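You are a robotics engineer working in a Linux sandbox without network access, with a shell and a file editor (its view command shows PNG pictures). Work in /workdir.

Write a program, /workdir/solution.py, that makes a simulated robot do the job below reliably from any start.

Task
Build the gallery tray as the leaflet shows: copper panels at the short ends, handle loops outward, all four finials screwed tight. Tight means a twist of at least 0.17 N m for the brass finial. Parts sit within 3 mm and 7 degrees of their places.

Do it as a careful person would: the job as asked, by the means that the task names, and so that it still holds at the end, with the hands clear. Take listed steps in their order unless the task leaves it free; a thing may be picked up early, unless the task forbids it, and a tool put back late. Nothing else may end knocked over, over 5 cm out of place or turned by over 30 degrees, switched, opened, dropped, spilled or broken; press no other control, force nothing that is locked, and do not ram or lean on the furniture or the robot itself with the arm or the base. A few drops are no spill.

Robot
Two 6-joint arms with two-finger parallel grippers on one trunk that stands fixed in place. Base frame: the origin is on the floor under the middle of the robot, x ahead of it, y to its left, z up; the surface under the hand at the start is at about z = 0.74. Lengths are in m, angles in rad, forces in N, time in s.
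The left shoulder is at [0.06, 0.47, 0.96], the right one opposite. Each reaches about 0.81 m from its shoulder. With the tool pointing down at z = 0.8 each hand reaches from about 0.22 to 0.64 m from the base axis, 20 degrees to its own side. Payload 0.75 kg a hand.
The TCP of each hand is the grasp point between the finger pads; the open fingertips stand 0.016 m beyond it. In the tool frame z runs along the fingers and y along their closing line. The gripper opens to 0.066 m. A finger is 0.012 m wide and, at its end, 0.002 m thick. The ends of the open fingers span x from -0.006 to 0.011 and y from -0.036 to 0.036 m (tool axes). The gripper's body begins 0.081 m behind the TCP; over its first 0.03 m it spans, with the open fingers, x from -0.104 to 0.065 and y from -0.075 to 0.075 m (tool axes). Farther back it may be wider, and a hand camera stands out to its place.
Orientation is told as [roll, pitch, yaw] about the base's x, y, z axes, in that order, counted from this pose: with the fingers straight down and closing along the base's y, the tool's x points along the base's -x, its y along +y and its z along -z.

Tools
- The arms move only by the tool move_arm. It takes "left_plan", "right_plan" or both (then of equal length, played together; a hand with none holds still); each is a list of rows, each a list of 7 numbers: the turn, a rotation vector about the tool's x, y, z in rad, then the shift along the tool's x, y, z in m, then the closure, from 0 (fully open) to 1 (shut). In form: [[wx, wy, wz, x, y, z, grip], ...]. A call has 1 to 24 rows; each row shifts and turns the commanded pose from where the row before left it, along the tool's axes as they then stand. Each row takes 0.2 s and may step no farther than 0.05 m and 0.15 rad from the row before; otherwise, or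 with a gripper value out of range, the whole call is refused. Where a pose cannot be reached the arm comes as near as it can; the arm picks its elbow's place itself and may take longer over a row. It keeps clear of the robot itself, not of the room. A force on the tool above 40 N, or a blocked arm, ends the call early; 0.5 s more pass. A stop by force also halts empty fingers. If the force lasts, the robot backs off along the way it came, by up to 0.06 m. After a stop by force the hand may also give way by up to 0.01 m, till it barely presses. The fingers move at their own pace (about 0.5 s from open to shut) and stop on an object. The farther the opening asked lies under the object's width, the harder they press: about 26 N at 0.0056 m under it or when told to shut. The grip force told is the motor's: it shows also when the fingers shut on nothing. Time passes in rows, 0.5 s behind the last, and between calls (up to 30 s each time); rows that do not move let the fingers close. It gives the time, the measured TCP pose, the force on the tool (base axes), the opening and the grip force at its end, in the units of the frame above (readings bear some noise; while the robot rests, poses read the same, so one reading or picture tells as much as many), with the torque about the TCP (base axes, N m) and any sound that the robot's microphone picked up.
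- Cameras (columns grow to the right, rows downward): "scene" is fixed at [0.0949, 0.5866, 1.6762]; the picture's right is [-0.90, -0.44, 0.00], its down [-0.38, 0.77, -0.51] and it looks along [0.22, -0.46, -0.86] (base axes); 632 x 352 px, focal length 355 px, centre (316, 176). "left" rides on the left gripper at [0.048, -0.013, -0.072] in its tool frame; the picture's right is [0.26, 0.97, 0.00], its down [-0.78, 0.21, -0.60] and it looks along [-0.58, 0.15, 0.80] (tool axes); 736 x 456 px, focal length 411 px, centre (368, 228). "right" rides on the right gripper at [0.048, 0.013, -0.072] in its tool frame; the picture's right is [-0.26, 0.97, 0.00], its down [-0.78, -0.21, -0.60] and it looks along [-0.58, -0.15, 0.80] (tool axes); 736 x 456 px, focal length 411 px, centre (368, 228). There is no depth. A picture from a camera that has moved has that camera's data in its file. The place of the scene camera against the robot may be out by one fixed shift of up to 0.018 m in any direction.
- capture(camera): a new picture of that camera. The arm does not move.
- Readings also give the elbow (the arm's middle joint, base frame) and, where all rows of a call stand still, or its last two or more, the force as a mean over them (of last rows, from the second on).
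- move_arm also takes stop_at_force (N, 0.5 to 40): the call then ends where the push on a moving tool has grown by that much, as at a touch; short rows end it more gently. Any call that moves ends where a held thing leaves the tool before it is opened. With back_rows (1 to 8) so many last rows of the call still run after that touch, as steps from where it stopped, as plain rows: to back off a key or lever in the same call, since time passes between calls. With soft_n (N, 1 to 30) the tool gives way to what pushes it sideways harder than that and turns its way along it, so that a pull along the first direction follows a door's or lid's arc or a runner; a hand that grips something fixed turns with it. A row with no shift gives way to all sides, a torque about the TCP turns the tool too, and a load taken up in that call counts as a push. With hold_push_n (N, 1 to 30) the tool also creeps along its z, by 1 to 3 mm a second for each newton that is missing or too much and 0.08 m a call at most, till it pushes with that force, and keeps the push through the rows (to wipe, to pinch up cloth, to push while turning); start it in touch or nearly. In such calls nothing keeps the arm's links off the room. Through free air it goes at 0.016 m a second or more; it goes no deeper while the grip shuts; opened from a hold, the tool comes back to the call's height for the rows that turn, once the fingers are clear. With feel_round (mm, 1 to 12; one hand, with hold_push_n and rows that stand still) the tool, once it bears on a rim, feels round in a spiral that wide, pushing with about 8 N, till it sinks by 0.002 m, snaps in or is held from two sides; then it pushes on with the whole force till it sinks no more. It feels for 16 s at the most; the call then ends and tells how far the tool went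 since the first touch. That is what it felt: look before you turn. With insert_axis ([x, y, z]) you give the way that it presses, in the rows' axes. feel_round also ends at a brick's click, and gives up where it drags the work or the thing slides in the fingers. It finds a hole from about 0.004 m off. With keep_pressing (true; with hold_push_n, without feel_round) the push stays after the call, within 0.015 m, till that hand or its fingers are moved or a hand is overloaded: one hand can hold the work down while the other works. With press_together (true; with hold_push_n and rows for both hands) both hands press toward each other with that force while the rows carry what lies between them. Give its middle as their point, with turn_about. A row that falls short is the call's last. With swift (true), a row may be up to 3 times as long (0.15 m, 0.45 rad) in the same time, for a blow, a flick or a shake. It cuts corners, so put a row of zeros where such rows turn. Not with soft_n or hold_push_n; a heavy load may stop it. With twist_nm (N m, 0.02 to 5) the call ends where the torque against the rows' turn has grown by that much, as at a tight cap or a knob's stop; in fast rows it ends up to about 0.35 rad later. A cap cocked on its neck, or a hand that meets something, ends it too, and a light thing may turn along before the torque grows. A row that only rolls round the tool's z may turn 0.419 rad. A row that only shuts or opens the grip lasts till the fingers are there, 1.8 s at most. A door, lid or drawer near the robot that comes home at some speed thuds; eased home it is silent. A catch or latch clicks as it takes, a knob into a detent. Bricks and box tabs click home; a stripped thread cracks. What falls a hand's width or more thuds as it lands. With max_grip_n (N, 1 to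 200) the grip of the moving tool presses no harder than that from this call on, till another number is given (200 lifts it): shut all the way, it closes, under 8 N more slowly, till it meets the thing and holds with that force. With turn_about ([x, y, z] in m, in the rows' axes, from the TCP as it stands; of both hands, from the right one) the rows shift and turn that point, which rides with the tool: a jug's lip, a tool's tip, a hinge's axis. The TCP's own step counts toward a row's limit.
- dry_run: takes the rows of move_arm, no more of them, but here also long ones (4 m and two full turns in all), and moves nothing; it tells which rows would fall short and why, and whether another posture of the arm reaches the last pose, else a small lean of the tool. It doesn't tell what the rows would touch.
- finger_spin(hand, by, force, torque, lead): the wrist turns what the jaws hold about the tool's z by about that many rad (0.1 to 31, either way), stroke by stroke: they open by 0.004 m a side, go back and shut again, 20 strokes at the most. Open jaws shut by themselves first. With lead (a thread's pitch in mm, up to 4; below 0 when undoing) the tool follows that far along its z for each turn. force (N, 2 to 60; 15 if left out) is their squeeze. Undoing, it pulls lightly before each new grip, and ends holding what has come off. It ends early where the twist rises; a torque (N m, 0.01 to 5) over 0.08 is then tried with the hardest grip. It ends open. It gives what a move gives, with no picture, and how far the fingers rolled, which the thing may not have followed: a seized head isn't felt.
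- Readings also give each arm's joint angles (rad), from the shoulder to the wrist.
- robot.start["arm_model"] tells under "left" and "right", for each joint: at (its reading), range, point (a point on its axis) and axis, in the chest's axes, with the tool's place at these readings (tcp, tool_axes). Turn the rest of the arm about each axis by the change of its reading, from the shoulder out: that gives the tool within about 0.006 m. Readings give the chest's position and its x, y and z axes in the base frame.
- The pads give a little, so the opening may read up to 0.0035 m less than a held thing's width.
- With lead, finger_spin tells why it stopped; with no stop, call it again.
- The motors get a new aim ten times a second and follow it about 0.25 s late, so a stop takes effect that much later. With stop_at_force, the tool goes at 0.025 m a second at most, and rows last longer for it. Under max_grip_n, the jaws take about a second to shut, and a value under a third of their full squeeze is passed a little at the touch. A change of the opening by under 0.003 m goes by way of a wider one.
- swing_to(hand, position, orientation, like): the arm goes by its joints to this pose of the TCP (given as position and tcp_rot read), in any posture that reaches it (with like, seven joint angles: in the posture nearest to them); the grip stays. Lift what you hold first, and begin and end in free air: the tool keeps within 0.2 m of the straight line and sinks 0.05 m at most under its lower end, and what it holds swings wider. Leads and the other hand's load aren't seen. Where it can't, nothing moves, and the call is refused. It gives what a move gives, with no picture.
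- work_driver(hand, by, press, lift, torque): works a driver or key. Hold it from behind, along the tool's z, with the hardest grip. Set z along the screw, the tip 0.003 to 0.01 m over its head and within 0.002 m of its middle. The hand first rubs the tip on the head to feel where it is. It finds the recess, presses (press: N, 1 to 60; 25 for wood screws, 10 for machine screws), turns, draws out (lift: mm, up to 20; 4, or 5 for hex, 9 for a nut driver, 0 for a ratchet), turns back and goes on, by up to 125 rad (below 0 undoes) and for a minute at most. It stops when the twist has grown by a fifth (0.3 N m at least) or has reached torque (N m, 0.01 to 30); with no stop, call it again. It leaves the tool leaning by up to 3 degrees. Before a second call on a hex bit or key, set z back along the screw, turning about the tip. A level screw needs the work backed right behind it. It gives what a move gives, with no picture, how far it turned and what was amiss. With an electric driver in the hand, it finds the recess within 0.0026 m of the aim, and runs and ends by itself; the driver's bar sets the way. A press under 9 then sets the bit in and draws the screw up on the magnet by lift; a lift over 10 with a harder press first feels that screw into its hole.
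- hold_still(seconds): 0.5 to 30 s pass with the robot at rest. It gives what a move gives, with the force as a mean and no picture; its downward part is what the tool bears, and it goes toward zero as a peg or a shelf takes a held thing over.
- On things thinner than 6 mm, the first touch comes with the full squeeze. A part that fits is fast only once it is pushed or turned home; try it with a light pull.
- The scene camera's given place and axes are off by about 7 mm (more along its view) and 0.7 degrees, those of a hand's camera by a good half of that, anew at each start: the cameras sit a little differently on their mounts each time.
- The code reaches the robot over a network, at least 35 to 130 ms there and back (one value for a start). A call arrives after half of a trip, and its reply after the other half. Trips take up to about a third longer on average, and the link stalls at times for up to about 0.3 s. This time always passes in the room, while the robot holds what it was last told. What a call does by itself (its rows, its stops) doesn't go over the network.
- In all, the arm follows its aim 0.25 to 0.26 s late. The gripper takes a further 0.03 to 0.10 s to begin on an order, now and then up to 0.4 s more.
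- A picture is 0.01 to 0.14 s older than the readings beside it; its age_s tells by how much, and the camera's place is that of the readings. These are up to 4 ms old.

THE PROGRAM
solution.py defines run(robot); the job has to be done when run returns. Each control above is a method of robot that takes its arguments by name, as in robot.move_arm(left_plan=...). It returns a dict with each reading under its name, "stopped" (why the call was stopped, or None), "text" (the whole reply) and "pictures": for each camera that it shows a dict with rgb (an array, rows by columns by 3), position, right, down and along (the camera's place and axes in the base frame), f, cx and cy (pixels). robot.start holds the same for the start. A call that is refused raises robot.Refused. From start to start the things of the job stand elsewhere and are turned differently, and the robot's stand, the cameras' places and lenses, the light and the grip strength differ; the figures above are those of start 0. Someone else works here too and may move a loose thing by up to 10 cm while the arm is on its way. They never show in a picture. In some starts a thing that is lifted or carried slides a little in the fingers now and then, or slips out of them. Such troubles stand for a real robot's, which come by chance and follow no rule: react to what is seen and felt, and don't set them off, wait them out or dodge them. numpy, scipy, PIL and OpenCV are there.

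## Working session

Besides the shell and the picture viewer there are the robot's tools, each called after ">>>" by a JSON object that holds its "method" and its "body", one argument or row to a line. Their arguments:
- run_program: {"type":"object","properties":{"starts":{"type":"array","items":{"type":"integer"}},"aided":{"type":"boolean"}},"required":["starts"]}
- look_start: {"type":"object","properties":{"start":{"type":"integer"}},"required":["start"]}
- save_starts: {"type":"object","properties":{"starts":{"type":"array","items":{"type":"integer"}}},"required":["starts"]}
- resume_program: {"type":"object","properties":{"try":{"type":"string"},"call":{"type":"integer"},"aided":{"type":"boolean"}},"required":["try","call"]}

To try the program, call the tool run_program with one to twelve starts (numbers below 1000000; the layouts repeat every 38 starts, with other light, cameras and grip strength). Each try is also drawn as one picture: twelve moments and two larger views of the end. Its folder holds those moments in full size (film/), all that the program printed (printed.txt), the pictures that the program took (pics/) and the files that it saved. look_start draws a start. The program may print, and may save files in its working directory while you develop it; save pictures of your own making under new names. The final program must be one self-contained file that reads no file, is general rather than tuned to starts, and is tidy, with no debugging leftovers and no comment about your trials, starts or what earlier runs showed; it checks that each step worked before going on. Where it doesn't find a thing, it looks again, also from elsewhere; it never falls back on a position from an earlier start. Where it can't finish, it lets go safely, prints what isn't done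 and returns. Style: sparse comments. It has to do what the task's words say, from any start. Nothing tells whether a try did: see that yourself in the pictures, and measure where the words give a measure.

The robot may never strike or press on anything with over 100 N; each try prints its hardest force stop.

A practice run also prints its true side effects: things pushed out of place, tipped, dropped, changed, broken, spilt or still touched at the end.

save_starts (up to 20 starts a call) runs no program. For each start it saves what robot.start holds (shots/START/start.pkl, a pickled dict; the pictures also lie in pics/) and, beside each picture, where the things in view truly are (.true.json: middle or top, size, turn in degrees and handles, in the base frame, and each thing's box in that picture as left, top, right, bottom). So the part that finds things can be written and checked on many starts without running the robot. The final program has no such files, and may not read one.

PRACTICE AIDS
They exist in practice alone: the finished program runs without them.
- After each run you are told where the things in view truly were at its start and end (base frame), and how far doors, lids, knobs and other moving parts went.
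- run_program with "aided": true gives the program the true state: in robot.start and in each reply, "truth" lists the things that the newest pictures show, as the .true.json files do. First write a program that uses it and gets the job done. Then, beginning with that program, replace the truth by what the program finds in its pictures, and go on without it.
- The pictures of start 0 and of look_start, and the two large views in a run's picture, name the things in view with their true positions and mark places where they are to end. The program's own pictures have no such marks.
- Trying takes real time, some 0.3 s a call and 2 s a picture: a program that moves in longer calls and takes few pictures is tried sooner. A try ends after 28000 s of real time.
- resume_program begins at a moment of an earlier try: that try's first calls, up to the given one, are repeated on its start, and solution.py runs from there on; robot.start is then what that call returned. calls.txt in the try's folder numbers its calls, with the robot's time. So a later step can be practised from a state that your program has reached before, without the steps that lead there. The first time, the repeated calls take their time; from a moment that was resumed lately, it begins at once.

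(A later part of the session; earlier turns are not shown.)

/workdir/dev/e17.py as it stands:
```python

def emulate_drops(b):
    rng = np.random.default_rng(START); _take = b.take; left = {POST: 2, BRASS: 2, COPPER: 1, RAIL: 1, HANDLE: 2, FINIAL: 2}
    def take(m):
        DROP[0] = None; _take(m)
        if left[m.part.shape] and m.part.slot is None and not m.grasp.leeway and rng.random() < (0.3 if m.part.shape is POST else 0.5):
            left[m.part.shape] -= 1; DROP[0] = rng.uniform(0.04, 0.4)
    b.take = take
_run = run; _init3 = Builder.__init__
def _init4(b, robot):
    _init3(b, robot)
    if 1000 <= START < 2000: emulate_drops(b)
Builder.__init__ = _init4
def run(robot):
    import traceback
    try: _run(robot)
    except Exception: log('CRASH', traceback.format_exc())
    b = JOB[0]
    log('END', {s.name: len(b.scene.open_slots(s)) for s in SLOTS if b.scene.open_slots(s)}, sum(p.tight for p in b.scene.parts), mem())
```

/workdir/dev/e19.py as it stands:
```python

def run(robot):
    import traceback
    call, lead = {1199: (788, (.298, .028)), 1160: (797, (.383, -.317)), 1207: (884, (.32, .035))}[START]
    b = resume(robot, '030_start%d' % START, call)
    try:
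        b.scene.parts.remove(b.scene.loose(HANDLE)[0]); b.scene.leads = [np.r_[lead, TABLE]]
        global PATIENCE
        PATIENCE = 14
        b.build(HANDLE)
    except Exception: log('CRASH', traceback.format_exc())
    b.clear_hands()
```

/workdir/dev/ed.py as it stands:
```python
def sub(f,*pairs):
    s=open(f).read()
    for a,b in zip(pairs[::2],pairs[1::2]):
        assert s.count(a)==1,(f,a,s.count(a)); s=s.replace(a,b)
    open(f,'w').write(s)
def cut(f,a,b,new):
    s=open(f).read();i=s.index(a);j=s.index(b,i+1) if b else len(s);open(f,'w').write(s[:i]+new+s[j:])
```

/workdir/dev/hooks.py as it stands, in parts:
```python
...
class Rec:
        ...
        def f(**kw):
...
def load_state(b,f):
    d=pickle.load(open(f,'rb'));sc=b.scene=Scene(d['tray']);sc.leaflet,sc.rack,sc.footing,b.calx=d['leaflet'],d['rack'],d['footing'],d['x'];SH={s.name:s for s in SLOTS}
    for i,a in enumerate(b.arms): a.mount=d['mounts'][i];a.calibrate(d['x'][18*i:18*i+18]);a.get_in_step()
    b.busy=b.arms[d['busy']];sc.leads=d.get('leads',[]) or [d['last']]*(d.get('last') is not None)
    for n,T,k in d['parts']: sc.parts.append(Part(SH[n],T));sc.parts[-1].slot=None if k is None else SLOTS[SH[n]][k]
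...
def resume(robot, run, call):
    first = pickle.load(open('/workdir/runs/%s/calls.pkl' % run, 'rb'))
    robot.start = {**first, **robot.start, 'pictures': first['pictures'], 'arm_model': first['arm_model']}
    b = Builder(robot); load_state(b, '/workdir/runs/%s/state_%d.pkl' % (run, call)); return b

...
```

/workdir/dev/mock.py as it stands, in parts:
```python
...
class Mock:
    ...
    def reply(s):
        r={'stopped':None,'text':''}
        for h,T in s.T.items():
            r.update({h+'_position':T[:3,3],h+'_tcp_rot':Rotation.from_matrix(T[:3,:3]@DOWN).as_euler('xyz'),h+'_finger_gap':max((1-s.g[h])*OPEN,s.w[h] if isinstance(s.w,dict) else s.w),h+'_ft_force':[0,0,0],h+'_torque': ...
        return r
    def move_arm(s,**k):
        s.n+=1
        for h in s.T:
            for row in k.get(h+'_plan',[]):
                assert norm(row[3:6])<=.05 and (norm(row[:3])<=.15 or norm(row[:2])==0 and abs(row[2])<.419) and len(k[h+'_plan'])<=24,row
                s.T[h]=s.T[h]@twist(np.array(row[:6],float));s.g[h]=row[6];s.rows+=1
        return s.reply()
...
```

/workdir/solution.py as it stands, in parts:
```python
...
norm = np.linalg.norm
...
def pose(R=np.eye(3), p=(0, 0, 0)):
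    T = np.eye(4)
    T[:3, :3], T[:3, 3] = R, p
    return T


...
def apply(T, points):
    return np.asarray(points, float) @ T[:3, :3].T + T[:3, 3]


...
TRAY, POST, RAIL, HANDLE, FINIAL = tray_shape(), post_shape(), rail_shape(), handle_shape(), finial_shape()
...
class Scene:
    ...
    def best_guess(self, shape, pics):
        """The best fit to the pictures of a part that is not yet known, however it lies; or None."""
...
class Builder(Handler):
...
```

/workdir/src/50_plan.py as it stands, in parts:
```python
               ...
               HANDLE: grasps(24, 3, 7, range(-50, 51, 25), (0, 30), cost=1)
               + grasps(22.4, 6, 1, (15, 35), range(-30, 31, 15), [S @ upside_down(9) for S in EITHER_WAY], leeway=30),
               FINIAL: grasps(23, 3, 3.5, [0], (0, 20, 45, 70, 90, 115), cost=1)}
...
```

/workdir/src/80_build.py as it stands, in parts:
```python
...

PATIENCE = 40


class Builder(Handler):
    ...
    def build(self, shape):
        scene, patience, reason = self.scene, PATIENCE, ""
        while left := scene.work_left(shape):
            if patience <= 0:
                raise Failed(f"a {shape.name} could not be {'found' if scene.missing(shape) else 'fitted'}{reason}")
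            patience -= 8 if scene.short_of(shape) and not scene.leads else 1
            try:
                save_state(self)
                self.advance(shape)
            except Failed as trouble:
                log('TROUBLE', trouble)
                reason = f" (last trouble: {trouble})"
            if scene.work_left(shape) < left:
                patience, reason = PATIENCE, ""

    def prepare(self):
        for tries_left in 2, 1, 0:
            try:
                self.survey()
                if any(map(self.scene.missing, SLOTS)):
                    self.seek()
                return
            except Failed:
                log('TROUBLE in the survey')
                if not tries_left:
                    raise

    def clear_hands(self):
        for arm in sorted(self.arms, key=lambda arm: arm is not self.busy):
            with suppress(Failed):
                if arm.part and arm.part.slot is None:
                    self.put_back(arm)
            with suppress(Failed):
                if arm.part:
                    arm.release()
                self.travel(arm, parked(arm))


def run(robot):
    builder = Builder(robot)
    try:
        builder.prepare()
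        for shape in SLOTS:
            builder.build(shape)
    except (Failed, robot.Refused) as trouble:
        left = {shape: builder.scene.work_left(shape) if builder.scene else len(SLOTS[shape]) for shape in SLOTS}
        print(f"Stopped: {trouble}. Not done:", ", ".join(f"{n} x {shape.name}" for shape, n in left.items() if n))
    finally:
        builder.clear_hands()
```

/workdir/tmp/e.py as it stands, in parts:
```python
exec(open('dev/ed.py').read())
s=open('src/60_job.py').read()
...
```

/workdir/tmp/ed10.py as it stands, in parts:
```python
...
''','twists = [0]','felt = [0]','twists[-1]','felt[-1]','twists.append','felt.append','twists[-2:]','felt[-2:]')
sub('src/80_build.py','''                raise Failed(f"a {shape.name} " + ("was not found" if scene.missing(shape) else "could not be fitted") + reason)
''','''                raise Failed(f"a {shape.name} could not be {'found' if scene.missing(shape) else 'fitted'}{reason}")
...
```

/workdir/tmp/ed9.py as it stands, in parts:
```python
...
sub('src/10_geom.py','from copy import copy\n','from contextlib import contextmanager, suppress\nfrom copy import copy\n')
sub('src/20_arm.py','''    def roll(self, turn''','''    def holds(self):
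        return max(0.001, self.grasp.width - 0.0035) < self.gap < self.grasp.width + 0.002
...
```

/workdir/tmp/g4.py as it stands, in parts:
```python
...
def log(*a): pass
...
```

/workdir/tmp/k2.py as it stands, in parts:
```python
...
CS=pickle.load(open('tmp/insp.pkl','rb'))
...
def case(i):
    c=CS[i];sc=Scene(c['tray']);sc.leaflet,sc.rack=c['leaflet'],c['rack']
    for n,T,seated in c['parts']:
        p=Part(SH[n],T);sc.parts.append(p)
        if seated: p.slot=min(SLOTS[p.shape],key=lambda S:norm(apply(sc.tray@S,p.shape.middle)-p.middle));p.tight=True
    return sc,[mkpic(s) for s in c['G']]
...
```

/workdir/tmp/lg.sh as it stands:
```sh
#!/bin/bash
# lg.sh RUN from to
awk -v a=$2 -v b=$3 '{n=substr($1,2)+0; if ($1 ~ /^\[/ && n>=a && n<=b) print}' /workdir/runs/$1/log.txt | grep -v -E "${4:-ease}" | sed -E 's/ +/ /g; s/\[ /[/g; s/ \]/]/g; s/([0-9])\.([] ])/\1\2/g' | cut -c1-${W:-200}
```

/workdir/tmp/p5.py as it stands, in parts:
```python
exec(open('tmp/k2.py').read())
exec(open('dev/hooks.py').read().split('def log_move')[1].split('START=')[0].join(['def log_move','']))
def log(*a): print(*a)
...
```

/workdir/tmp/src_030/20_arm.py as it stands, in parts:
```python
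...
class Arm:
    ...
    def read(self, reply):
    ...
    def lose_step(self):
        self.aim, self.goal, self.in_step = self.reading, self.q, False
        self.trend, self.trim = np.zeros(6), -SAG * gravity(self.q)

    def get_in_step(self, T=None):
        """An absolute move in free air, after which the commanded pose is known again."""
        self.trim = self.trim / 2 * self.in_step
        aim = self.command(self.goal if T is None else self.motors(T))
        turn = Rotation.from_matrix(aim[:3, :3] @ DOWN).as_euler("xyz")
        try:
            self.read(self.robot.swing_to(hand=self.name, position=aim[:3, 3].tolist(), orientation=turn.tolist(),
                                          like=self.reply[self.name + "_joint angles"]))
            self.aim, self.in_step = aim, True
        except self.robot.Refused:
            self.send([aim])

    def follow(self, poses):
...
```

```bash
cd /workdir; r=$(ls runs | tail -1); echo $r; bash tmp/lg.sh $r 0 2000 'drag|guess' | cut -c1-160 | head -70
```

```text
031_start1199
[1 1221s p-1] reply swing_to {'stopped': 'stopped (left hand): the held thing left the tool; the commanded pose is now the measured one', 'stopped (left hand)':
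```

```bash
cd /workdir && cat > tmp/ed1.py <<'E'
exec(open('dev/ed.py').read())
sub('dev/hooks.py',"d.get('leads',[]) or [d['last']]*(d.get('last') is not None)","d.get('leads',[])")
sub('src/20_arm.py','''            self.aim, self.in_step = aim, True
''','''            self.aim, self.in_step = aim, True
            if self.reply["stopped"]:
                self.lose_step()
''')
E
python3 tmp/ed1.py; cat src/*.py dev/hooks.py dev/e19.py > solution.py; grep -h 'reply swing_to' runs/0[23]*/log.txt | cut -c1-150 | head
```

```text
[945 1461s p200]   reply swing_to {'stopped': 'stopped (left hand): the arm was blocked; the commanded pose is now the measured one', 'stopped (left h
[1 1221s p-1]   reply swing_to {'stopped': 'stopped (left hand): the held thing left the tool; the commanded pose is now the measured one', 'stopped (
```

>>> {"method": "resume_program", "body": {
  "try": "030_start1199",
  "call": 788,
  "aided": true
}}

```text
start 1199: the program ran to its end; ended at 1364 s after 146 calls; force stops 0; side effects: none; picture: runs/032_start1199/film.png
truly, at the start (base frame, m): oblong tray middle [0.444, 0.017, 0.777], turned -87.0 degrees; grooved post middle [0.269, 0.175, 0.76], turned 87.0 degrees; grooved post middle [0.367, 0.528, 0.76], turned -64.0 degrees; grooved post middle [0.343, 0.211, 0.76], turned -164.0 degrees; grooved post middle [0.665, 0.237, 0.76], turned -142.0 degrees; grooved post middle [0.483, 0.464, 0.76], turned -2.0 degrees; grooved post middle [0.614, 0.384, 0.76], turned -178.0 degrees; brass panel middle [0.485, 0.39, 0.772], turned 2.0 degrees; brass panel middle [0.487, 0.318, 0.772], turned 2.0 degrees; brass panel middle [0.488, 0.282, 0.772], turned 2.0 degrees; brass panel middle [0.49, 0.21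, 0.772], turned 2.0 degrees; copper panel middle [0.486, 0.354, 0.772], turned 2.0 degrees; copper panel middle [0.489, 0.246, 0.772], turned 2.0 degrees; wooden rail middle [0.3, 0.005, 0.744], turned -84.0 degrees; wooden rail middle [0.599, -0.182, 0.744], turned -92.0 degrees; loop handle middle [0.317, -0.25, 0.752], turned -109.0 degrees
truly, at the end (base frame, m): oblong tray middle [0.415, 0.019, 0.777], turned -86.0 degrees; grooved post middle [0.485, -0.101, 0.77], turned -86.0 degrees; grooved post middle [0.477, 0.023, 0.77], turned 4.0 degrees; grooved post middle [0.352, 0.015, 0.77], turned -176.0 degrees; grooved post middle [0.36, -0.109, 0.77], turned -176.0 degrees; grooved post middle [0.469, 0.148, 0.77], turned 3.0 degrees; grooved post middle [0.344, 0.14, 0.77], turned 94.0 degrees; brass panel middle [0.348, 0.078, 0.77], turned 94.0 degrees; brass panel middle [0.474, 0.085, 0.77], turned -86.0 degrees; brass panel middle [0.357, -0.047, 0.77], turned -86.0 degrees; brass panel middle [0.482, -0.039, 0.77], turned -86.0 degrees; copper panel middle [0.423, -0.105, 0.77], turned 4.0 degrees; copper panel middle [0.406, 0.144, 0.77], turned 4.0 degrees; wooden rail middle [0.477, 0.024, 0.794], turned -86.0 degrees; wooden rail middle [0.352, 0.015, 0.794], turned -86.0 degrees; loop handle middle [0.425, -0.125, 0.802], turned -86.0 degrees
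```

```bash
cd /workdir; r=$(ls runs | tail -1); echo $r; bash tmp/lg.sh $r 0 2000 'drag|guess' | cut -c1-160 | head -70
```

```text
032_start1199
[1 1221s p-1] reply swing_to {'stopped': 'stopped (left hand): the held thing left the tool; the commanded pose is now the measured one', 'stopped (left hand)':
[5 1224s p0] tray 5 0.0224 [0 0 7.4 0.2 -0.1 -0.3] [1 1 5 0.2 0.3 0.4]
[5 1224s p0] tray 2 0.0667 [0 -0 -6.3 0.2 0.7 -0] [1 1 20.3 1.3 0.9 0.5]
[5 1224s p0] tray 1 0.0167 [0 -0 -0 0.1 0.2 -0] [1 1 30 4.8 1.7 0.5]
[5 1224s p0] tray 3 0.0484 [0 -0 0 0.2 1.3 -0] [1 1 30 1.3 0.8 0.5]
[7 1226s p1] tray 14 0.0848 [0 -0 6.3 0.9 3.3 -0] [1 1 5 0.1 0.5 0.2]
[7 1226s p1] tray 3 0.15 [0 -0 -0 1 3.9 -0.1] [1 1 30 3.1 2.4 0.5]
[7 1226s p1] tray 3 0.0667 [0 -0 0.5 -0.4 0.3 0] [1 1 25.5 1.1 1.5 0.5]
[7 1226s p1] tray 1 0.111 [0 0 -0.1 -0 0.1 0] [1 1 29.8 5 0.6 0.5]
[9 1228s p2] tray 2 0.087 [-0.1 -0 -0 0 -0 -0] [1 1 14.9 2.4 0.8 0.5]
[9 1228s p2] tray 0 0 [0 0 0 0 0 0] [1 1 30 5 5 0.5]
[9 1228s p2] tray 0 0 [0 0 0 0 0 0] [1 1 30 5 5 0.5]
[9 1228s p2] tray 0 0 [0 0 0 0 0 0] [1 1 30 5 5 0.5]
[11 1230s p3] tray 5 0.0382 [-0.1 -0.1 1.5 -0.2 -0 0] [1 1 3.1 0.1 0.2 0.2]
[11 1230s p3] tray 0 0 [0 0 0 0 0 0] [1 1 30 5 5 0.5]
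[11 1230s p3] tray 0 0 [0 0 0 0 0 0] [1 1 30 5 5 0.5]
[11 1230s p3] tray 0 0 [0 0 0 0 0 0] [1 1 30 5 5 0.5]
[13 1233s p4] tray 25 0.338 [-0 0 5 -0.8 4.8 -0.1] [1 1 1.3 0.6 0.2 0.5]
[13 1233s p4] tray 7 0.0603 [-0 -0 -6.8 0.5 -0.1 -0] [1 1 4.7 0.3 0.3 0.5]
[13 1233s p4] tray 9 0.346 [0 0 -41.4 -2.9 2.7 -0] [1 1 10.5 0.4 0.2 0.5]
[13 1233s p4] tray 11 0.094 [-0 -0.1 -1.9 0.1 -0.2 0.1] [1 1 3.9 0.2 0.3 0.5]
[13 1233s p4] TROUBLE the tray is not to be seen
[15 1234s p5] tray 6 0.0252 [0 -0 6.4 0.2 -0 0.1] [1 1 3.2 0.1 0.3 0.3]
[15 1234s p5] tray 3 0.0732 [-0.1 0.1 18 -1 0.9 0.2] [1 1 22.7 1.3 0.9 0.5]
[15 1234s p5] tray 0 0 [-0 -0 0 0 -0.4 0] [1 1 30 5 0.9 0.5]
[15 1234s p5] tray 3 0.0259 [0 -0 3.5 -1.3 0.3 0] [1 1 24.3 1.1 1 0.5]
[17 1236s p6] tray 11 0.0591 [0.1 -0.3 4.1 -0.1 0.1 0.4] [1 1 3.2 0.1 0.3 0.2]
[17 1236s p6] tray 12 0.135 [-0 0.1 68.6 -6 -9.5 0.1] [1 1 7.2 0.5 0.3 0.5]
[17 1236s p6] tray 5 0.0575 [-0 0 -4.2 -15.4 -12.3 0.4] [1 1 9.9 0.7 0.8 0.5]
[17 1236s p6] tray 1 0.02 [0 0 -0 -0 0.2 -0] [1 1 30 5 0.8 0.5]
[19 1238s p7] tray 3 0.136 [-0 -0 -0.2 0.1 -0.2 0] [1 1 14.9 2.4 0.8 0.5]
[19 1238s p7] tray 0 0 [0 0 0 0 0 0] [1 1 30 5 5 0.5]
[19 1238s p7] tray 0 0 [0 0 0 0 0 0] [1 1 30 5 5 0.5]
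[19 1238s p7] tray 0 0 [0 0 0 0 0 0] [1 1 30 5 5 0.5]
[21 1240s p8] tray 5 0.0394 [-0 -0.1 -0.1 -0.1 -0.1 0.2] [1 1 3.4 0.2 0.1 0.3]
[21 1240s p8] tray 0 0 [0 0 0 0 0 0] [1 1 30 5 5 0.5]
[21 1240s p8] tray 0 0 [0 0 0 0 0 0] [1 1 30 5 5 0.5]
[21 1240s p8] tray 0 0 [0 0 0 0 0 0] [1 1 30 5 5 0.5]
[23 1242s p9] tray 30 0.4 [-0 -0 7 -2.3 4.6 -0] [1 1 1.3 0.6 0.2 0.5]
[23 1242s p9] tray 8 0.064 [-0.1 -0.1 1.3 0.1 -0 0.1] [1 1 6.7 0.4 0.3 0.5]
[23 1242s p9] tray 6 0.231 [0 0 6.2 0.5 -0.2 0] [1 1 16.4 0.6 0.3 0.5]
[23 1242s p9] tray 9 0.0584 [-0 -0 3.1 -0.3 0 0.1] [1 1 6.7 0.4 0.3 0.5]
[23 1242s p9] TROUBLE the tray is not to be seen
[25 1244s p10] tray 10 0.045 [0 -0 3.5 2.1 -1.3 -0] [1 1 3.2 0.1 0.2 0.3]
[25 1244s p10] tray 0 0 [0 0 0 0 0 0] [1 1 30 5 5 0.5]
[25 1244s p10] tray 4 0.0889 [-0 0 0.1 -0 -0.6 0] [1 1 22.3 1 1.5 0.5]
[25 1244s p10] tray 2 0.0625 [0 0 -0 0 -0.1 -0] [1 1 28.1 1.7 0.1 0.5]
[27 1246s p11] tray 13 0.0714 [-0.1 0.2 0.3 0.1 -0.3 -0.3] [1 1 3 0.1 0.3 0.2]
[27 1246s p11] tray 3 0.15 [0 -0 -0 3.3 3.4 -0.1] [1 1 30 3.4 2.3 0.5]
[27 1246s p11] tray 3 0.0769 [-0 0 -0 -0 0.3 0] [1 1 30 0.9 0.8 0.5]
[27 1246s p11] tray 4 0.0331 [-0 0 4.7 -2.6 -7 0.1] [1 1 24.4 1 1 0.5]
[29 1248s p12] tray 1 0.0323 [-0 -0 4.3 -0.6 -0.3 -0] [1 1 12.4 2.1 0.6 0.5]
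[29 1248s p12] tray 0 0 [0 0 0 0 0 0] [1 1 30 5 5 0.5]
[29 1248s p12] tray 0 0 [0 0 0 0 0 0] [1 1 30 5 5 0.5]
[29 1248s p12] tray 0 0 [0 0 0 0 0 0] [1 1 30 5 5 0.5]
[31 1250s p13] tray 4 0.0317 [0 0 7.2 -0.3 -0.4 -0] [1 1 3 0.1 0.2 0.5]
[31 1250s p13] tray 4 0.0833 [-0 -0 -4 0 -0.3 -0] [1 1 6.7 0.4 0.2 0.4]
[31 1250s p13] tray 0 0 [0 0 0 0 0 0] [1 1 30 5 5 0.5]
[31 1250s p13] tray 0 0 [0 0 0 0 0 0] [1 1 30 5 5 0.5]
[33 1252s p14] tray 28 0.491 [-0 -0 8.1 -1.9 5.5 -0] [1 1 1.5 0.5 0.2 0.5]
[33 1252s p14] tray 6 0.0638 [-0 0 6 -0.6 -0.3 0] [1 1 4.8 0.3 0.3 0.5]
[33 1252s p14] tray 3 0.0297 [-0 -0 -5 0.5 0 0] [1 1 5.2 0.3 0.4 0.5]
[33 1252s p14] tray 10 0.154 [-0 0 65.9 15.3 -6.7 0] [1 1 3.8 0.2 0.3 0.4]
[33 1252s p14] TROUBLE the tray is not to be seen
[35 1254s p15] tray 6 0.0265 [-0 0 -4.1 0.2 0 -0] [1 1 2.8 0.2 0.2 0.3]
[35 1254s p15] tray 4 0.103 [-0 0 6.5 -0.5 -0.8 0] [1 1 22.1 1.2 1.1 0.5]
[35 1254s p15] tray 0 0 [-0 0 0 -0.6 -0.2 0] [1 1 30 1.9 4.8 0.5]
[35 1254s p15] tray 1 0.0476 [0 0 -0.1 0.1 -0.1 0] [1 1 29.1 3.7 3.6 0.5]
[37 1256s p16] tray 13 0.0734 [-0.1 0.2 -7.9 -2 1.5 -0.4] [1 1 2.6 0.1 0.4 0.2]
[37 1256s p16] tray 0 0 [0 0 0 0 0 0] [1 1 30 5 5 0.5]
```

```bash
cd /workdir && cat > tmp/ed1.py <<'E'
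exec(open('dev/ed.py').read())
cut('dev/hooks.py',"    robot.start = {**first","\nDROP =",'''    now, robot.start = robot.start, first; b = Builder(robot)
    for a in b.arms:
        a.read(now); a.read(b.robot.move_arm(**{a.name + '_plan': [[0] * 7]})); a.lose_step()
    load_state(b, '/workdir/runs/%s/state_%d.pkl' % (run, call)); return b
''')
E
python3 tmp/ed1.py; cat src/*.py dev/hooks.py dev/e19.py > solution.py
```

```text
(no output)
```

>>> {"method": "resume_program", "body": {
  "try": "030_start1199",
  "call": 788,
  "aided": true
}}

```text
start 1199: the program ran to its end; ended at 1330 s after 57 calls; force stops 0; side effects: none; picture: runs/033_start1199/film.png
truly, at the start (base frame, m): oblong tray middle [0.444, 0.017, 0.777], turned -87.0 degrees; grooved post middle [0.269, 0.175, 0.76], turned 87.0 degrees; grooved post middle [0.367, 0.528, 0.76], turned -64.0 degrees; grooved post middle [0.343, 0.211, 0.76], turned -164.0 degrees; grooved post middle [0.665, 0.237, 0.76], turned -142.0 degrees; grooved post middle [0.483, 0.464, 0.76], turned -2.0 degrees; grooved post middle [0.614, 0.384, 0.76], turned -178.0 degrees; brass panel middle [0.485, 0.39, 0.772], turned 2.0 degrees; brass panel middle [0.487, 0.318, 0.772], turned 2.0 degrees; brass panel middle [0.488, 0.282, 0.772], turned 2.0 degrees; brass panel middle [0.49, 0.21, 0.772], turned 2.0 degrees; copper panel middle [0.486, 0.354, 0.772], turned 2.0 degrees; copper panel middle [0.489, 0.246, 0.772], turned 2.0 degrees; wooden rail middle [0.3, 0.005, 0.744], turned -84.0 degrees; wooden rail middle [0.599, -0.182, 0.744], turned -92.0 degrees; loop handle middle [0.317, -0.25, 0.752], turned -109.0 degrees
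truly, at the end (base frame, m): oblong tray middle [0.415, 0.019, 0.777], turned -86.0 degrees; grooved post middle [0.485, -0.101, 0.77], turned -86.0 degrees; grooved post middle [0.36, -0.109, 0.77], turned -176.0 degrees; grooved post middle [0.469, 0.148, 0.77], turned 3.0 degrees; brass panel middle [0.474, 0.085, 0.77], turned -86.0 degrees; brass panel middle [0.482, -0.039, 0.77], turned -86.0 degrees; copper panel middle [0.423, -0.105, 0.77], turned 4.0 degrees; copper panel middle [0.406, 0.144, 0.77], turned 4.0 degrees; wooden rail middle [0.477, 0.024, 0.794], turned -86.0 degrees; wooden rail middle [0.352, 0.015, 0.794], turned -86.0 degrees; loop handle middle [0.425, -0.125, 0.802], turned -86.0 degrees; loop handle middle [0.406, 0.163, 0.802], turned 94.0 degrees; brass finial middle [0.484, -0.188, 0.754], turned -67.0 degrees; brass finial middle [0.446, -0.298, 0.754], turned -116.0 degrees; brass finial middle [0.542, -0.217, 0.754], turned 112.0 degrees; brass finial middle [0.6, -0.351, 0.754], turned -158.0 degrees
```

```bash
cd /workdir; r=$(ls runs | tail -1); echo $r; bash tmp/lg.sh $r 0 2000 'drag|guess|tray' | cut -c1-160 | head -60
```

```text
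033_start1199
[6 1226s p0] INSPECT [298 28 760]
[15 1249s p3] found handle 100 0.552 [220 26.6 746.6] [0 1.6 9.9]
[15 1249s p3] MOVE handle 3.28 right [220 26.6 746.6] [240.2 27.2 754.6] t0 x15 w22/34 EDGE
[17 1262s p4] part 155 0.657 0.816 [-0 0.4 -2.4 0 -0.1 0.4]
[20 1265s p4] ease [0.1 0.3 1.2] [-0 -0.7 -2.9 0.1 3.7 0] [0 0.2 1 -0 -1.3 -0]
[21 1266s p4] ease [0 -0.1 0.8] [-0.3 -1.7 0.4 0.4 1.1 1.2] [0.1 0.8 0.9 -0.2 -1.7 -0.4]
[22 1266s p5] part 91 0.569 0.935 [0 -0.2 1.5 -0.1 0.2 -0]
[23 1268s p5] ease [-0.1 -0.3 -0.9] [0 1.5 0.4 -0.2 -0.7 -2.1] [0.1 0.3 0.7 -0.1 -1.4 0.3]
[24 1269s p5] at grasp [2.6 2 -0.9 -0.1 0.3 -0.1] [0.9 0.5 0.9]
[25 1270s p5] gap 23 [2.3 -0.8 0 -0 -0.8 -0.6]
[25 1270s p5] MOVE handle 3.13 left [219.8 26.6 746.3] [403.4 145.8 790.4] t0 x-15 w24/36 
[28 1280s p6] load 65 56 0.613 [-4.7 11.5 4.6 0.4 -0.1 -1] 2.89
[32 1289s p6] ease [-0.7 -0.5 -1.3] [-0.6 4.4 -0.6 -1.2 6.5 4] [0.2 -1.5 0.2 0.4 -2.3 -1.4]
[33 1290s p6] ease [0.4 0.4 -1.3] [2.3 5.6 -2.7 0.2 8.2 2.3] [-0.6 -3.5 1.1 0.3 -5.1 -2.2]
[34 1291s p6] ease [0.4 0.7 -0.1] [1.6 -0.5 1.4 -0.7 0.5 4.5] [-1.2 -3.3 0.7 0.6 -5.3 -3.8]
[35 1291s p7] offered 88 0.759 [1.3 -11 -1.9 0 1.6 0.1] [11 5.4 1.4 0.2 0.2 0.4]
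[37 1294s p7] gap 23.5 [2.5 -3.5 4.5 -1 -0.6 0.2]
[43 1307s p8] load 34 62 0.62 [-0.8 30.7 4.8 1.1 -0.1 -0] 4.17
[44 1309s p8] ease [-0.8 0 -3] [-1.6 4.1 4.6 1.5 -7.2 -5] [-0.6 -4.7 -0.9 0.1 -2.8 -2]
[45 1310s p8] ease [-0.5 -0.3 -0.7] [-1.1 -0.2 3.2 -0.1 -4.7 -1.6] [-0.2 -4.7 -2.1 0.1 -1.1 -1.5]
[46 1310s p9] load 38 73 0.716 [0 36.8 2.7 1.6 -0.3 -0.8] 4.75
[47 1311s p9] ease [-0.5 -0.2 0.1] [-0.7 -2.1 3.6 -0.9 -4 2.3] [0 -3.9 -3.3 0.4 0.3 -2.3]
[48 1316s p9] thread 16 -9.52 [-0.4 -0] [-0.2 0.3 -0.9]
[49 1320s p9] thread 9 -7.74 [0.4 -0] [-0.5 0.4 4.9]
[50 1321s p9] sink -2 1.24 [0.7 -0.3] [-2.1 2.1 8.5]
[50 1321s p9] seated 1.24 [0.8 -0.4] [-2.1 2.1 8.5]
[54 1324s p10] part 104 0.759 0.837 [0 0 0.2 0.6 -0.4 0.9]
```

```bash
cd /workdir && export OMP_NUM_THREADS=1; sed -i 's/grasps(22.4, 6, 1,/grasps(23, 6, 1,/' src/50_plan.py; cat src/*.py dev/hooks.py dev/e19.py > solution.py
cat > tmp/k5.py <<'E'
exec(open('tmp/k2.py').read())
rng=np.random.default_rng(0)
for i,c in enumerate(CS):
    if sum(p[0]=='handle' for p in c['parts'])<2:
        W=[P for n,P,v in c['want'] if n=='handle']
        if not W and rng.random()>.3: continue
        sc,pics=case(i);f=sc.best_guess(HANDLE,pics);M=apply(f.pose,HANDLE.middle) if f else np.zeros(3)
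        print(i,c['run'][5:8],c['run'][-4:],c['call'],bool(W),round(f.worth) if f else 0,int(min([norm(M-P) for P in W]+[.999])*1e3),(M*1e3).astype(int),f and round(f.pose[2,2],2),[(x[2],(x[1]*1e3).astype(int).tolist()) for x in c['found'] if x[0]=='handle'],flush=True)
E
nohup python3 tmp/k5.py > tmp/k5.out 2>&1 &
```

```text
(no output)
```

>>> {"method": "resume_program", "body": {
  "try": "030_start1160",
  "call": 797,
  "aided": true
}}

```text
start 1160: the program ran to its end; ended at 1350 s after 54 calls; force stops 0; side effects: none; picture: runs/034_start1160/film.png
truly, at the start (base frame, m): oblong tray middle [0.41, 0.009, 0.777], turned -93.0 degrees; grooved post middle [0.407, 0.273, 0.76], turned 177.0 degrees; grooved post middle [0.321, 0.358, 0.76], turned 7.0 degrees; grooved post middle [0.269, 0.222, 0.76], turned -99.0 degrees; grooved post middle [0.701, 0.379, 0.76], turned -91.0 degrees; grooved post middle [0.592, 0.388, 0.76], turned -12.0 degrees; grooved post middle [0.38, 0.511, 0.76], turned -144.0 degrees; brass panel middle [0.499, 0.376, 0.772], turned 2.0 degrees; brass panel middle [0.501, 0.304, 0.772], turned 2.0 degrees; brass panel middle [0.502, 0.268, 0.772], turned 2.0 degrees; brass panel middle [0.504, 0.196, 0.772], turned 2.0 degrees; copper panel middle [0.5, 0.34, 0.772], turned 2.0 degrees; copper panel middle [0.503, 0.232, 0.772], turned 2.0 degrees; wooden rail middle [0.264, -0.008, 0.744], turned -96.0 degrees; wooden rail middle [0.562, 0.023, 0.744], turned -90.0 degrees; loop handle middle [0.366, -0.204, 0.752], turned -89.0 degrees
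truly, at the end (base frame, m): oblong tray middle [0.41, 0.009, 0.777], turned -93.0 degrees; grooved post middle [0.479, 0.131, 0.77], turned 178.0 degrees; grooved post middle [0.341, -0.113, 0.77], turned 177.0 degrees; grooved post middle [0.466, -0.119, 0.77], turned -92.0 degrees; brass panel middle [0.476, 0.068, 0.77], turned -93.0 degrees; brass panel middle [0.469, -0.057, 0.77], turned -93.0 degrees; copper panel middle [0.404, -0.116, 0.77], turned 177.0 degrees; copper panel middle [0.416, 0.134, 0.77], turned -3.0 degrees; wooden rail middle [0.347, 0.013, 0.794], turned -93.0 degrees; wooden rail middle [0.472, 0.006, 0.794], turned -93.0 degrees; loop handle middle [0.403, -0.136, 0.802], turned -93.0 degrees; loop handle middle [0.417, 0.154, 0.802], turned 87.0 degrees; brass finial middle [0.554, -0.172, 0.754], turned -78.0 degrees; brass finial middle [0.47, -0.274, 0.754], turned -1.0 degrees; brass finial middle [0.485, -0.219, 0.754], turned 90.0 degrees; brass finial middle [0.549, -0.364, 0.754], turned 132.0 degrees
```

>>> {"method": "resume_program", "body": {
  "try": "030_start1207",
  "call": 884,
  "aided": true
}}

```text
start 1207: the program ran to its end; ended at 1501 s after 58 calls; force stops 0; side effects: none; picture: runs/035_start1207/film.png
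truly, at the start (base frame, m): oblong tray middle [0.418, 0.103, 0.777], turned -91.0 degrees; grooved post middle [0.306, 0.388, 0.76], turned 137.0 degrees; grooved post middle [0.297, 0.306, 0.76], turned 171.0 degrees; grooved post middle [0.339, 0.336, 0.76], turned 152.0 degrees; grooved post middle [0.403, 0.587, 0.76], turned 5.0 degrees; grooved post middle [0.59, 0.314, 0.76], turned 128.0 degrees; grooved post middle [0.328, 0.547, 0.76], turned -174.0 degrees; brass panel middle [0.523, 0.527, 0.772], turned -7.0 degrees; brass panel middle [0.514, 0.455, 0.772], turned -7.0 degrees; brass panel middle [0.51, 0.42, 0.772], turned -7.0 degrees; brass panel middle [0.501, 0.348, 0.772], turned -7.0 degrees; copper panel middle [0.519, 0.491, 0.772], turned -7.0 degrees; copper panel middle [0.506, 0.384, 0.772], turned -7.0 degrees; wooden rail middle [0.271, 0.132, 0.744], turned -93.0 degrees; wooden rail middle [0.568, 0.023, 0.744], turned -91.0 degrees; loop handle middle [0.324, -0.141, 0.752], turned 170.0 degrees
truly, at the end (base frame, m): oblong tray middle [0.341, 0.102, 0.777], turned -92.0 degrees; grooved post middle [0.398, -0.026, 0.77], turned -3.0 degrees; grooved post middle [0.404, 0.099, 0.77], turned 90.0 degrees; grooved post middle [0.279, 0.105, 0.77], turned -3.0 degrees; grooved post middle [0.409, 0.224, 0.77], turned -3.0 degrees; grooved post middle [0.273, -0.021, 0.77], turned 88.0 degrees; grooved post middle [0.284, 0.229, 0.77], turned 88.0 degrees; brass panel middle [0.282, 0.166, 0.77], turned -92.0 degrees; brass panel middle [0.402, 0.036, 0.77], turned -93.0 degrees; brass panel middle [0.276, 0.042, 0.77], turned -93.0 degrees; brass panel middle [0.406, 0.161, 0.77], turned -92.0 degrees; copper panel middle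 [0.335, -0.023, 0.77], turned -2.0 degrees; copper panel middle [0.347, 0.226, 0.77], turned -3.0 degrees; wooden rail middle [0.279, 0.105, 0.794], turned -93.0 degrees; wooden rail middle [0.403, 0.099, 0.794], turned -92.0 degrees; loop handle middle [0.348, 0.246, 0.802], turned 87.0 degrees
```

```bash
cd /workdir && cp tmp/final_024.py solution.py; for r in $(ls runs | tail -2); do echo $r; bash tmp/lg.sh $r 0 2000 'drag|guess|tray|ease' | cut -c1-140 | head -36; done; wc -l tmp/k5.out; awk '($5=="True" && ($6<70 || $7>14)) || ($5=="False" && $6>35)' tmp/k5.out
```

```text
034_start1160
[6 1249s p0] INSPECT [383 -317 760]
[13 1265s p3] found handle 137 0.624 [433.8 -279.7 758.8] [0.1 5.7 8.2]
[13 1265s p3] MOVE handle 4.56 right [433.8 -279.7 758.8] [417.2 -293.6 757.1] t30 x-15 w23/35 EDGE
[15 1284s p4] part 120 0.609 0.952 [0.1 -2.6 3.8 0.2 0.6 -0.2]
[20 1289s p5] part 70 0.449 0.769 [-0 2.1 -3.1 0.1 -0.2 0.3]
[22 1293s p5] at grasp [1 -1.2 -3.9 0.3 -0.7 -1.2] [-7.2 -3.8 10.8]
[23 1294s p5] gap 21.7 [4.3 2.2 13.4 0.6 -1.2 0.2]
[23 1294s p5] MOVE handle 3.11 left [433.9 -279.2 758.9] [422.5 127.4 790.2] t0 x15 w24/36 
[26 1302s p6] load 54 61 0.629 [-14.1 25.9 -7 -1.1 -0.3 -0.1] 4.53
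[32 1312s p7] offered 76 0.752 [-33.6 -21.2 5.6 -0.9 0.5 -0] [11.3 8.2 2.6 0.2 0.2 0.6]
[34 1315s p7] gap 23.7 [3.5 -4.4 -4.4 -1.6 -0.1 0.6]
[39 1327s p8] load 69 82 0.828 [0.4 -5.8 -0.8 0.2 0.4 0.6] 4.1
[43 1330s p9] load 71 81 0.794 [1.2 -6 -0.9 0.2 0.5 0.6] 4.15
[45 1336s p9] thread 16 -10 [0.4 1.2] [-0.4 -1.1 0.8]
[46 1340s p9] thread 9 -9.26 [-0.2 1] [-0.4 -1 1.2]
[47 1341s p9] sink -2 -0.656 [-0.2 1] [-2 0.7 4.6]
[47 1341s p9] seated -0.656 [-0.3 1] [-2 0.7 4.6]
[51 1345s p10] part 96 0.716 0.793 [0 0 0.2 -0.4 0.6 0.1]
035_start1207
[6 1398s p0] INSPECT [320 35 760]
[15 1421s p3] found handle 85.1 0.491 [329.7 14.5 799.6] [0.4 5.2 8.6]
[15 1421s p3] MOVE handle 4.05 right [329.7 14.5 799.6] [334.4 23.7 818.8] t15 x-15 w23/35 EDGE
[17 1432s p4] part 128 0.637 0.949 [0.1 -1.5 -2.4 -0.1 -0.1 -0.3]
[22 1437s p5] part 68 0.504 0.597 [0 -0.2 -0.3 -0 -0 -0.4]
[24 1440s p5] at grasp [1.6 -4.1 0.9 0.6 -0.7 -0.7] [0.2 -2.8 0]
[25 1441s p5] gap 21.6 [-3.5 4.3 -2.3 -0.1 1.1 -0]
[25 1441s p5] MOVE handle 3.14 left [329.8 14.3 800] [346.4 223.4 790.2] t0 x15 w24/36 
[28 1451s p6] load 24 62 0.59 [10 -145.5 -3 -0.3 -0.1 5.5] 11.1
[30 1454s p7] load 29 66 0.623 [8.2 -218.9 0.9 3.1 -0.3 6.6] 5.5
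[36 1463s p8] offered 85 0.825 [-20 3.3 7.8 2.2 -1.5 -2.4] [11.5 7.7 2 0.2 0.2 0.5]
[38 1466s p8] gap 23.4 [-2.7 -4.9 0.7 -0.1 0.6 -0.2]
[43 1478s p9] load 67 69 0.705 [0.3 -2.6 6.4 1.2 -0.1 -0.7] 5.21
[47 1481s p10] load 72 70 0.75 [1.9 -3.5 6 1.3 -0.1 -0.8] 5.09
[49 1487s p10] thread 16 -9.67 [0.1 0.2] [1 0 0.6]
[50 1491s p10] thread 9 -8.95 [0.2 0.2] [0.6 -0.6 4.7]
[51 1492s p10] sink -2 -0.191 [0.5 -0] [-0.7 0.4 8.4]
[51 1492s p10] seated -0.191 [0.5 -0.2] [-0.7 0.4 8.4]
[55 1496s p11] part 107 0.793 0.881 [-0 0 0.4 -0.1 -0.2 0.7]
118 tmp/k5.out
81 023 1052 755 False 168 999 [ 267 -368  750] 1.0 [('170', [267, -368, 751])]
184 028 1143 743 False 103 999 [ 375 -125  801] 1.0 []
196 028 1143 999 False 158 999 [ 351 -324  751] 1.0 [('158', [351, -324, 751])]
208 028 1143 1203 True 68 2 [ 375 -125  801] 1.0 []
211 028 1143 1326 False 151 999 [ 404 -408  746] -0.99 []
218 028 1143 1471 True 57 2 [ 375 -126  800] 1.0 []
275 028 1145 1376 False 37 999 [432  92 751] 1.0 []
276 028 1145 1385 False 130 999 [424 118 801] 1.0 []
280 028 1145 1479 False 37 999 [429 137 810] 1.0 []
283 028 1145 1548 False 37 999 [410 170 760] 1.0 []
337 028 1154 824 True 20 43 [ 440 -165  800] 0.56 []
356 028 1157 793 True 69 7 [372 -39 801] 1.0 []
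503 029 1160 752 False 181 999 [ 383 -320  750] 1.0 [('184', [383, -320, 750])]
564 029 1185 1347 False 165 999 [ 460 -340  751] 1.0 [('174', [460, -340, 751])]
579 030 1160 929 False 95 999 [ 434 -279  759] -0.82 [('57.7', [403, -112, 801])]
582 030 1160 984 False 157 999 [ 433 -280  759] -0.79 []
634 030 1185 937 False 172 999 [ 404 -456  751] 1.0 [('172', [404, -457, 751])]
635 030 1185 961 False 90 999 [ 450 -343  751] 1.0 [('159', [450, -344, 752])]
648 030 1190 920 False 160 999 [ 329 -474  752] 1.0 [('161', [329, -474, 752])]
671 030 1196 795 False 181 999 [ 381 -560  751] 1.0 [('182', [381, -560, 752])]
694 030 1199 1194 False 48 999 [230  45 757] -0.99 []
703 030 1199 1413 False 39 999 [220  27 747] -0.99 []
715 030 1201 747 False 195 999 [ 358 -423  750] 1.0 [('196', [358, -423, 751])]
744 030 1207 1083 True 39 3 [331  16 797] -0.78 []
745 030 1207 1107 True 9 5 [331  17 794] 0.75 []
```

```bash
cd /workdir && export OMP_NUM_THREADS=1; cat > tmp/ed1.py <<'E'
exec(open('dev/ed.py').read())
sub('src/80_build.py','''PATIENCE = 40
''','''PATIENCE = 40
TROUBLES = Failed, ValueError  # a fit or a plan with nothing to go on raises the latter
''','''            except Failed as trouble:
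                log('TROUBLE', trouble)''','''            except TROUBLES as trouble:
                log('TROUBLE', trouble, '' if isinstance(trouble, Failed) else 'CRASH ' + __import__('traceback').format_exc())''',
'''            except Failed:
                log('TROUBLE in the survey')''','''            except TROUBLES:
                log('TROUBLE in the survey')''','except (Failed, robot.Refused) as trouble','except (*TROUBLES, robot.Refused) as trouble')
s=open('src/80_build.py').read().replace('with suppress(Failed):','with suppress(*TROUBLES):');open('src/80_build.py','w').write(s)
E
python3 tmp/ed1.py; cat tmp/g4.py; (time python3 dev/mock.py 3 | tail -2 | cut -c1-600) 2>&1 | grep -v '^$' & python3 tmp/g4.py 030_start1160 030_start1185 030_start1207 030_start1213 2>&1 | tail -20; wait
```

```text
exec(open('dev/off.py').read())
def log(*a): pass
def t(run):
    run='runs/'+run;S=shots(run);arms,sc0=load(run);t=time.time()
    n=next(i for i,s in enumerate(S) if s['scene'] and s['scene'][1]);m=next(i for i,s in enumerate(S) if s['scene'])
    P=[]
    for s in S[:n]:
        a=arms[s['h']=='right'];a.q,a.gap=s['q'],s['gap'];P.append(Picture(dict(rgb=cv2.imread(s['file'])[:,:,::-1].copy()),a))
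    sc=Scene(sc0.tray);L=find_leaflet(P[:m+2],sc.tray)
    if L is not None: sc.leaflet=leaflet_box(L)
    close=P[m+2:]
    sc.gather(P,[x for p in close for sh in SLOTS for x in sc.sight(p,sh)])
    err=[min([norm(p.middle-q.middle) for q in sc0.parts if q.shape is p.shape]+[.9])*1e3 for p in sc.parts]
    print(run[-8:],len(sc0.parts),len(sc.parts),{s.name:sc.missing(s) for s in SLOTS if sc.missing(s)},'leaflet',None if L is None else (int(apart(sc.leaflet[0],sc0.leaflet[0])*1e3),int(angle(sc.leaflet[0],sc0.leaflet[0])/DEG)),'max diff %.1f'%max(err),'min score %.2f / %.2f'%(min(p.score for p in sc.parts),min(p.score for p in sc0.parts)),[np.median(a.casts,0)[::2] for a in arms],int(time.time()-t),flush=True)
from multiprocessing import Pool
Pool(2).map(t,sys.argv[1:],1)
rail 4.5 slide r [ 60 -40] @207,53; rail 0.5 r t0; hand 0.2 r t0; hand> 5.2 r t0; hand 0.7 l t0; fini 0.5 r t0; fini 1.1 r t0; fini> 5.3 r t30; fini 0.5 l t0; fini> 4.8 r t15; fini 0.8 l t0; 
calls 729 rows 3642 pics 159 [True, True, True, True]
real	0m40.930s
user	0m25.883s
sys	0m0.161s
tart1160 20 20 {} leaflet (0, 0) max diff 1.8 min score 1.41 / 1.42 [array([ 0.04, -0.23], dtype=float32), array([ 0.02, -0.17], dtype=float32)] 53
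tart1185 20 20 {} leaflet (0, 0) max diff 4.2 min score 1.48 / 1.51 [array([-0.04, -0.08], dtype=float32), array([ 0.  , -0.12], dtype=float32)] 58
tart1207 20 20 {} leaflet (0, 0) max diff 3.3 min score 1.43 / 1.43 [array([ 0.  , -0.09], dtype=float32), array([-0.02, -0.08], dtype=float32)] 37
tart1213 20 20 {} leaflet (4, 1) max diff 1.1 min score 1.36 / 1.37 [array([-0.09, -0.1 ], dtype=float32), array([-0.04, -0.08], dtype=float32)] 37
```

```bash
cd /workdir && cat src/*.py dev/hooks.py dev/e17.py > solution.py && rm -rf tmp/src_036 && cp -r src tmp/src_036 && python3 -m py_compile solution.py; python3 -c "print([s%38 for s in (1216,1218,1221,1224,1227,1230,1233,1236,1240,1244,1248,1253)])"
```

```text
[0, 2, 5, 8, 11, 14, 17, 20, 24, 28, 32, 37]
```

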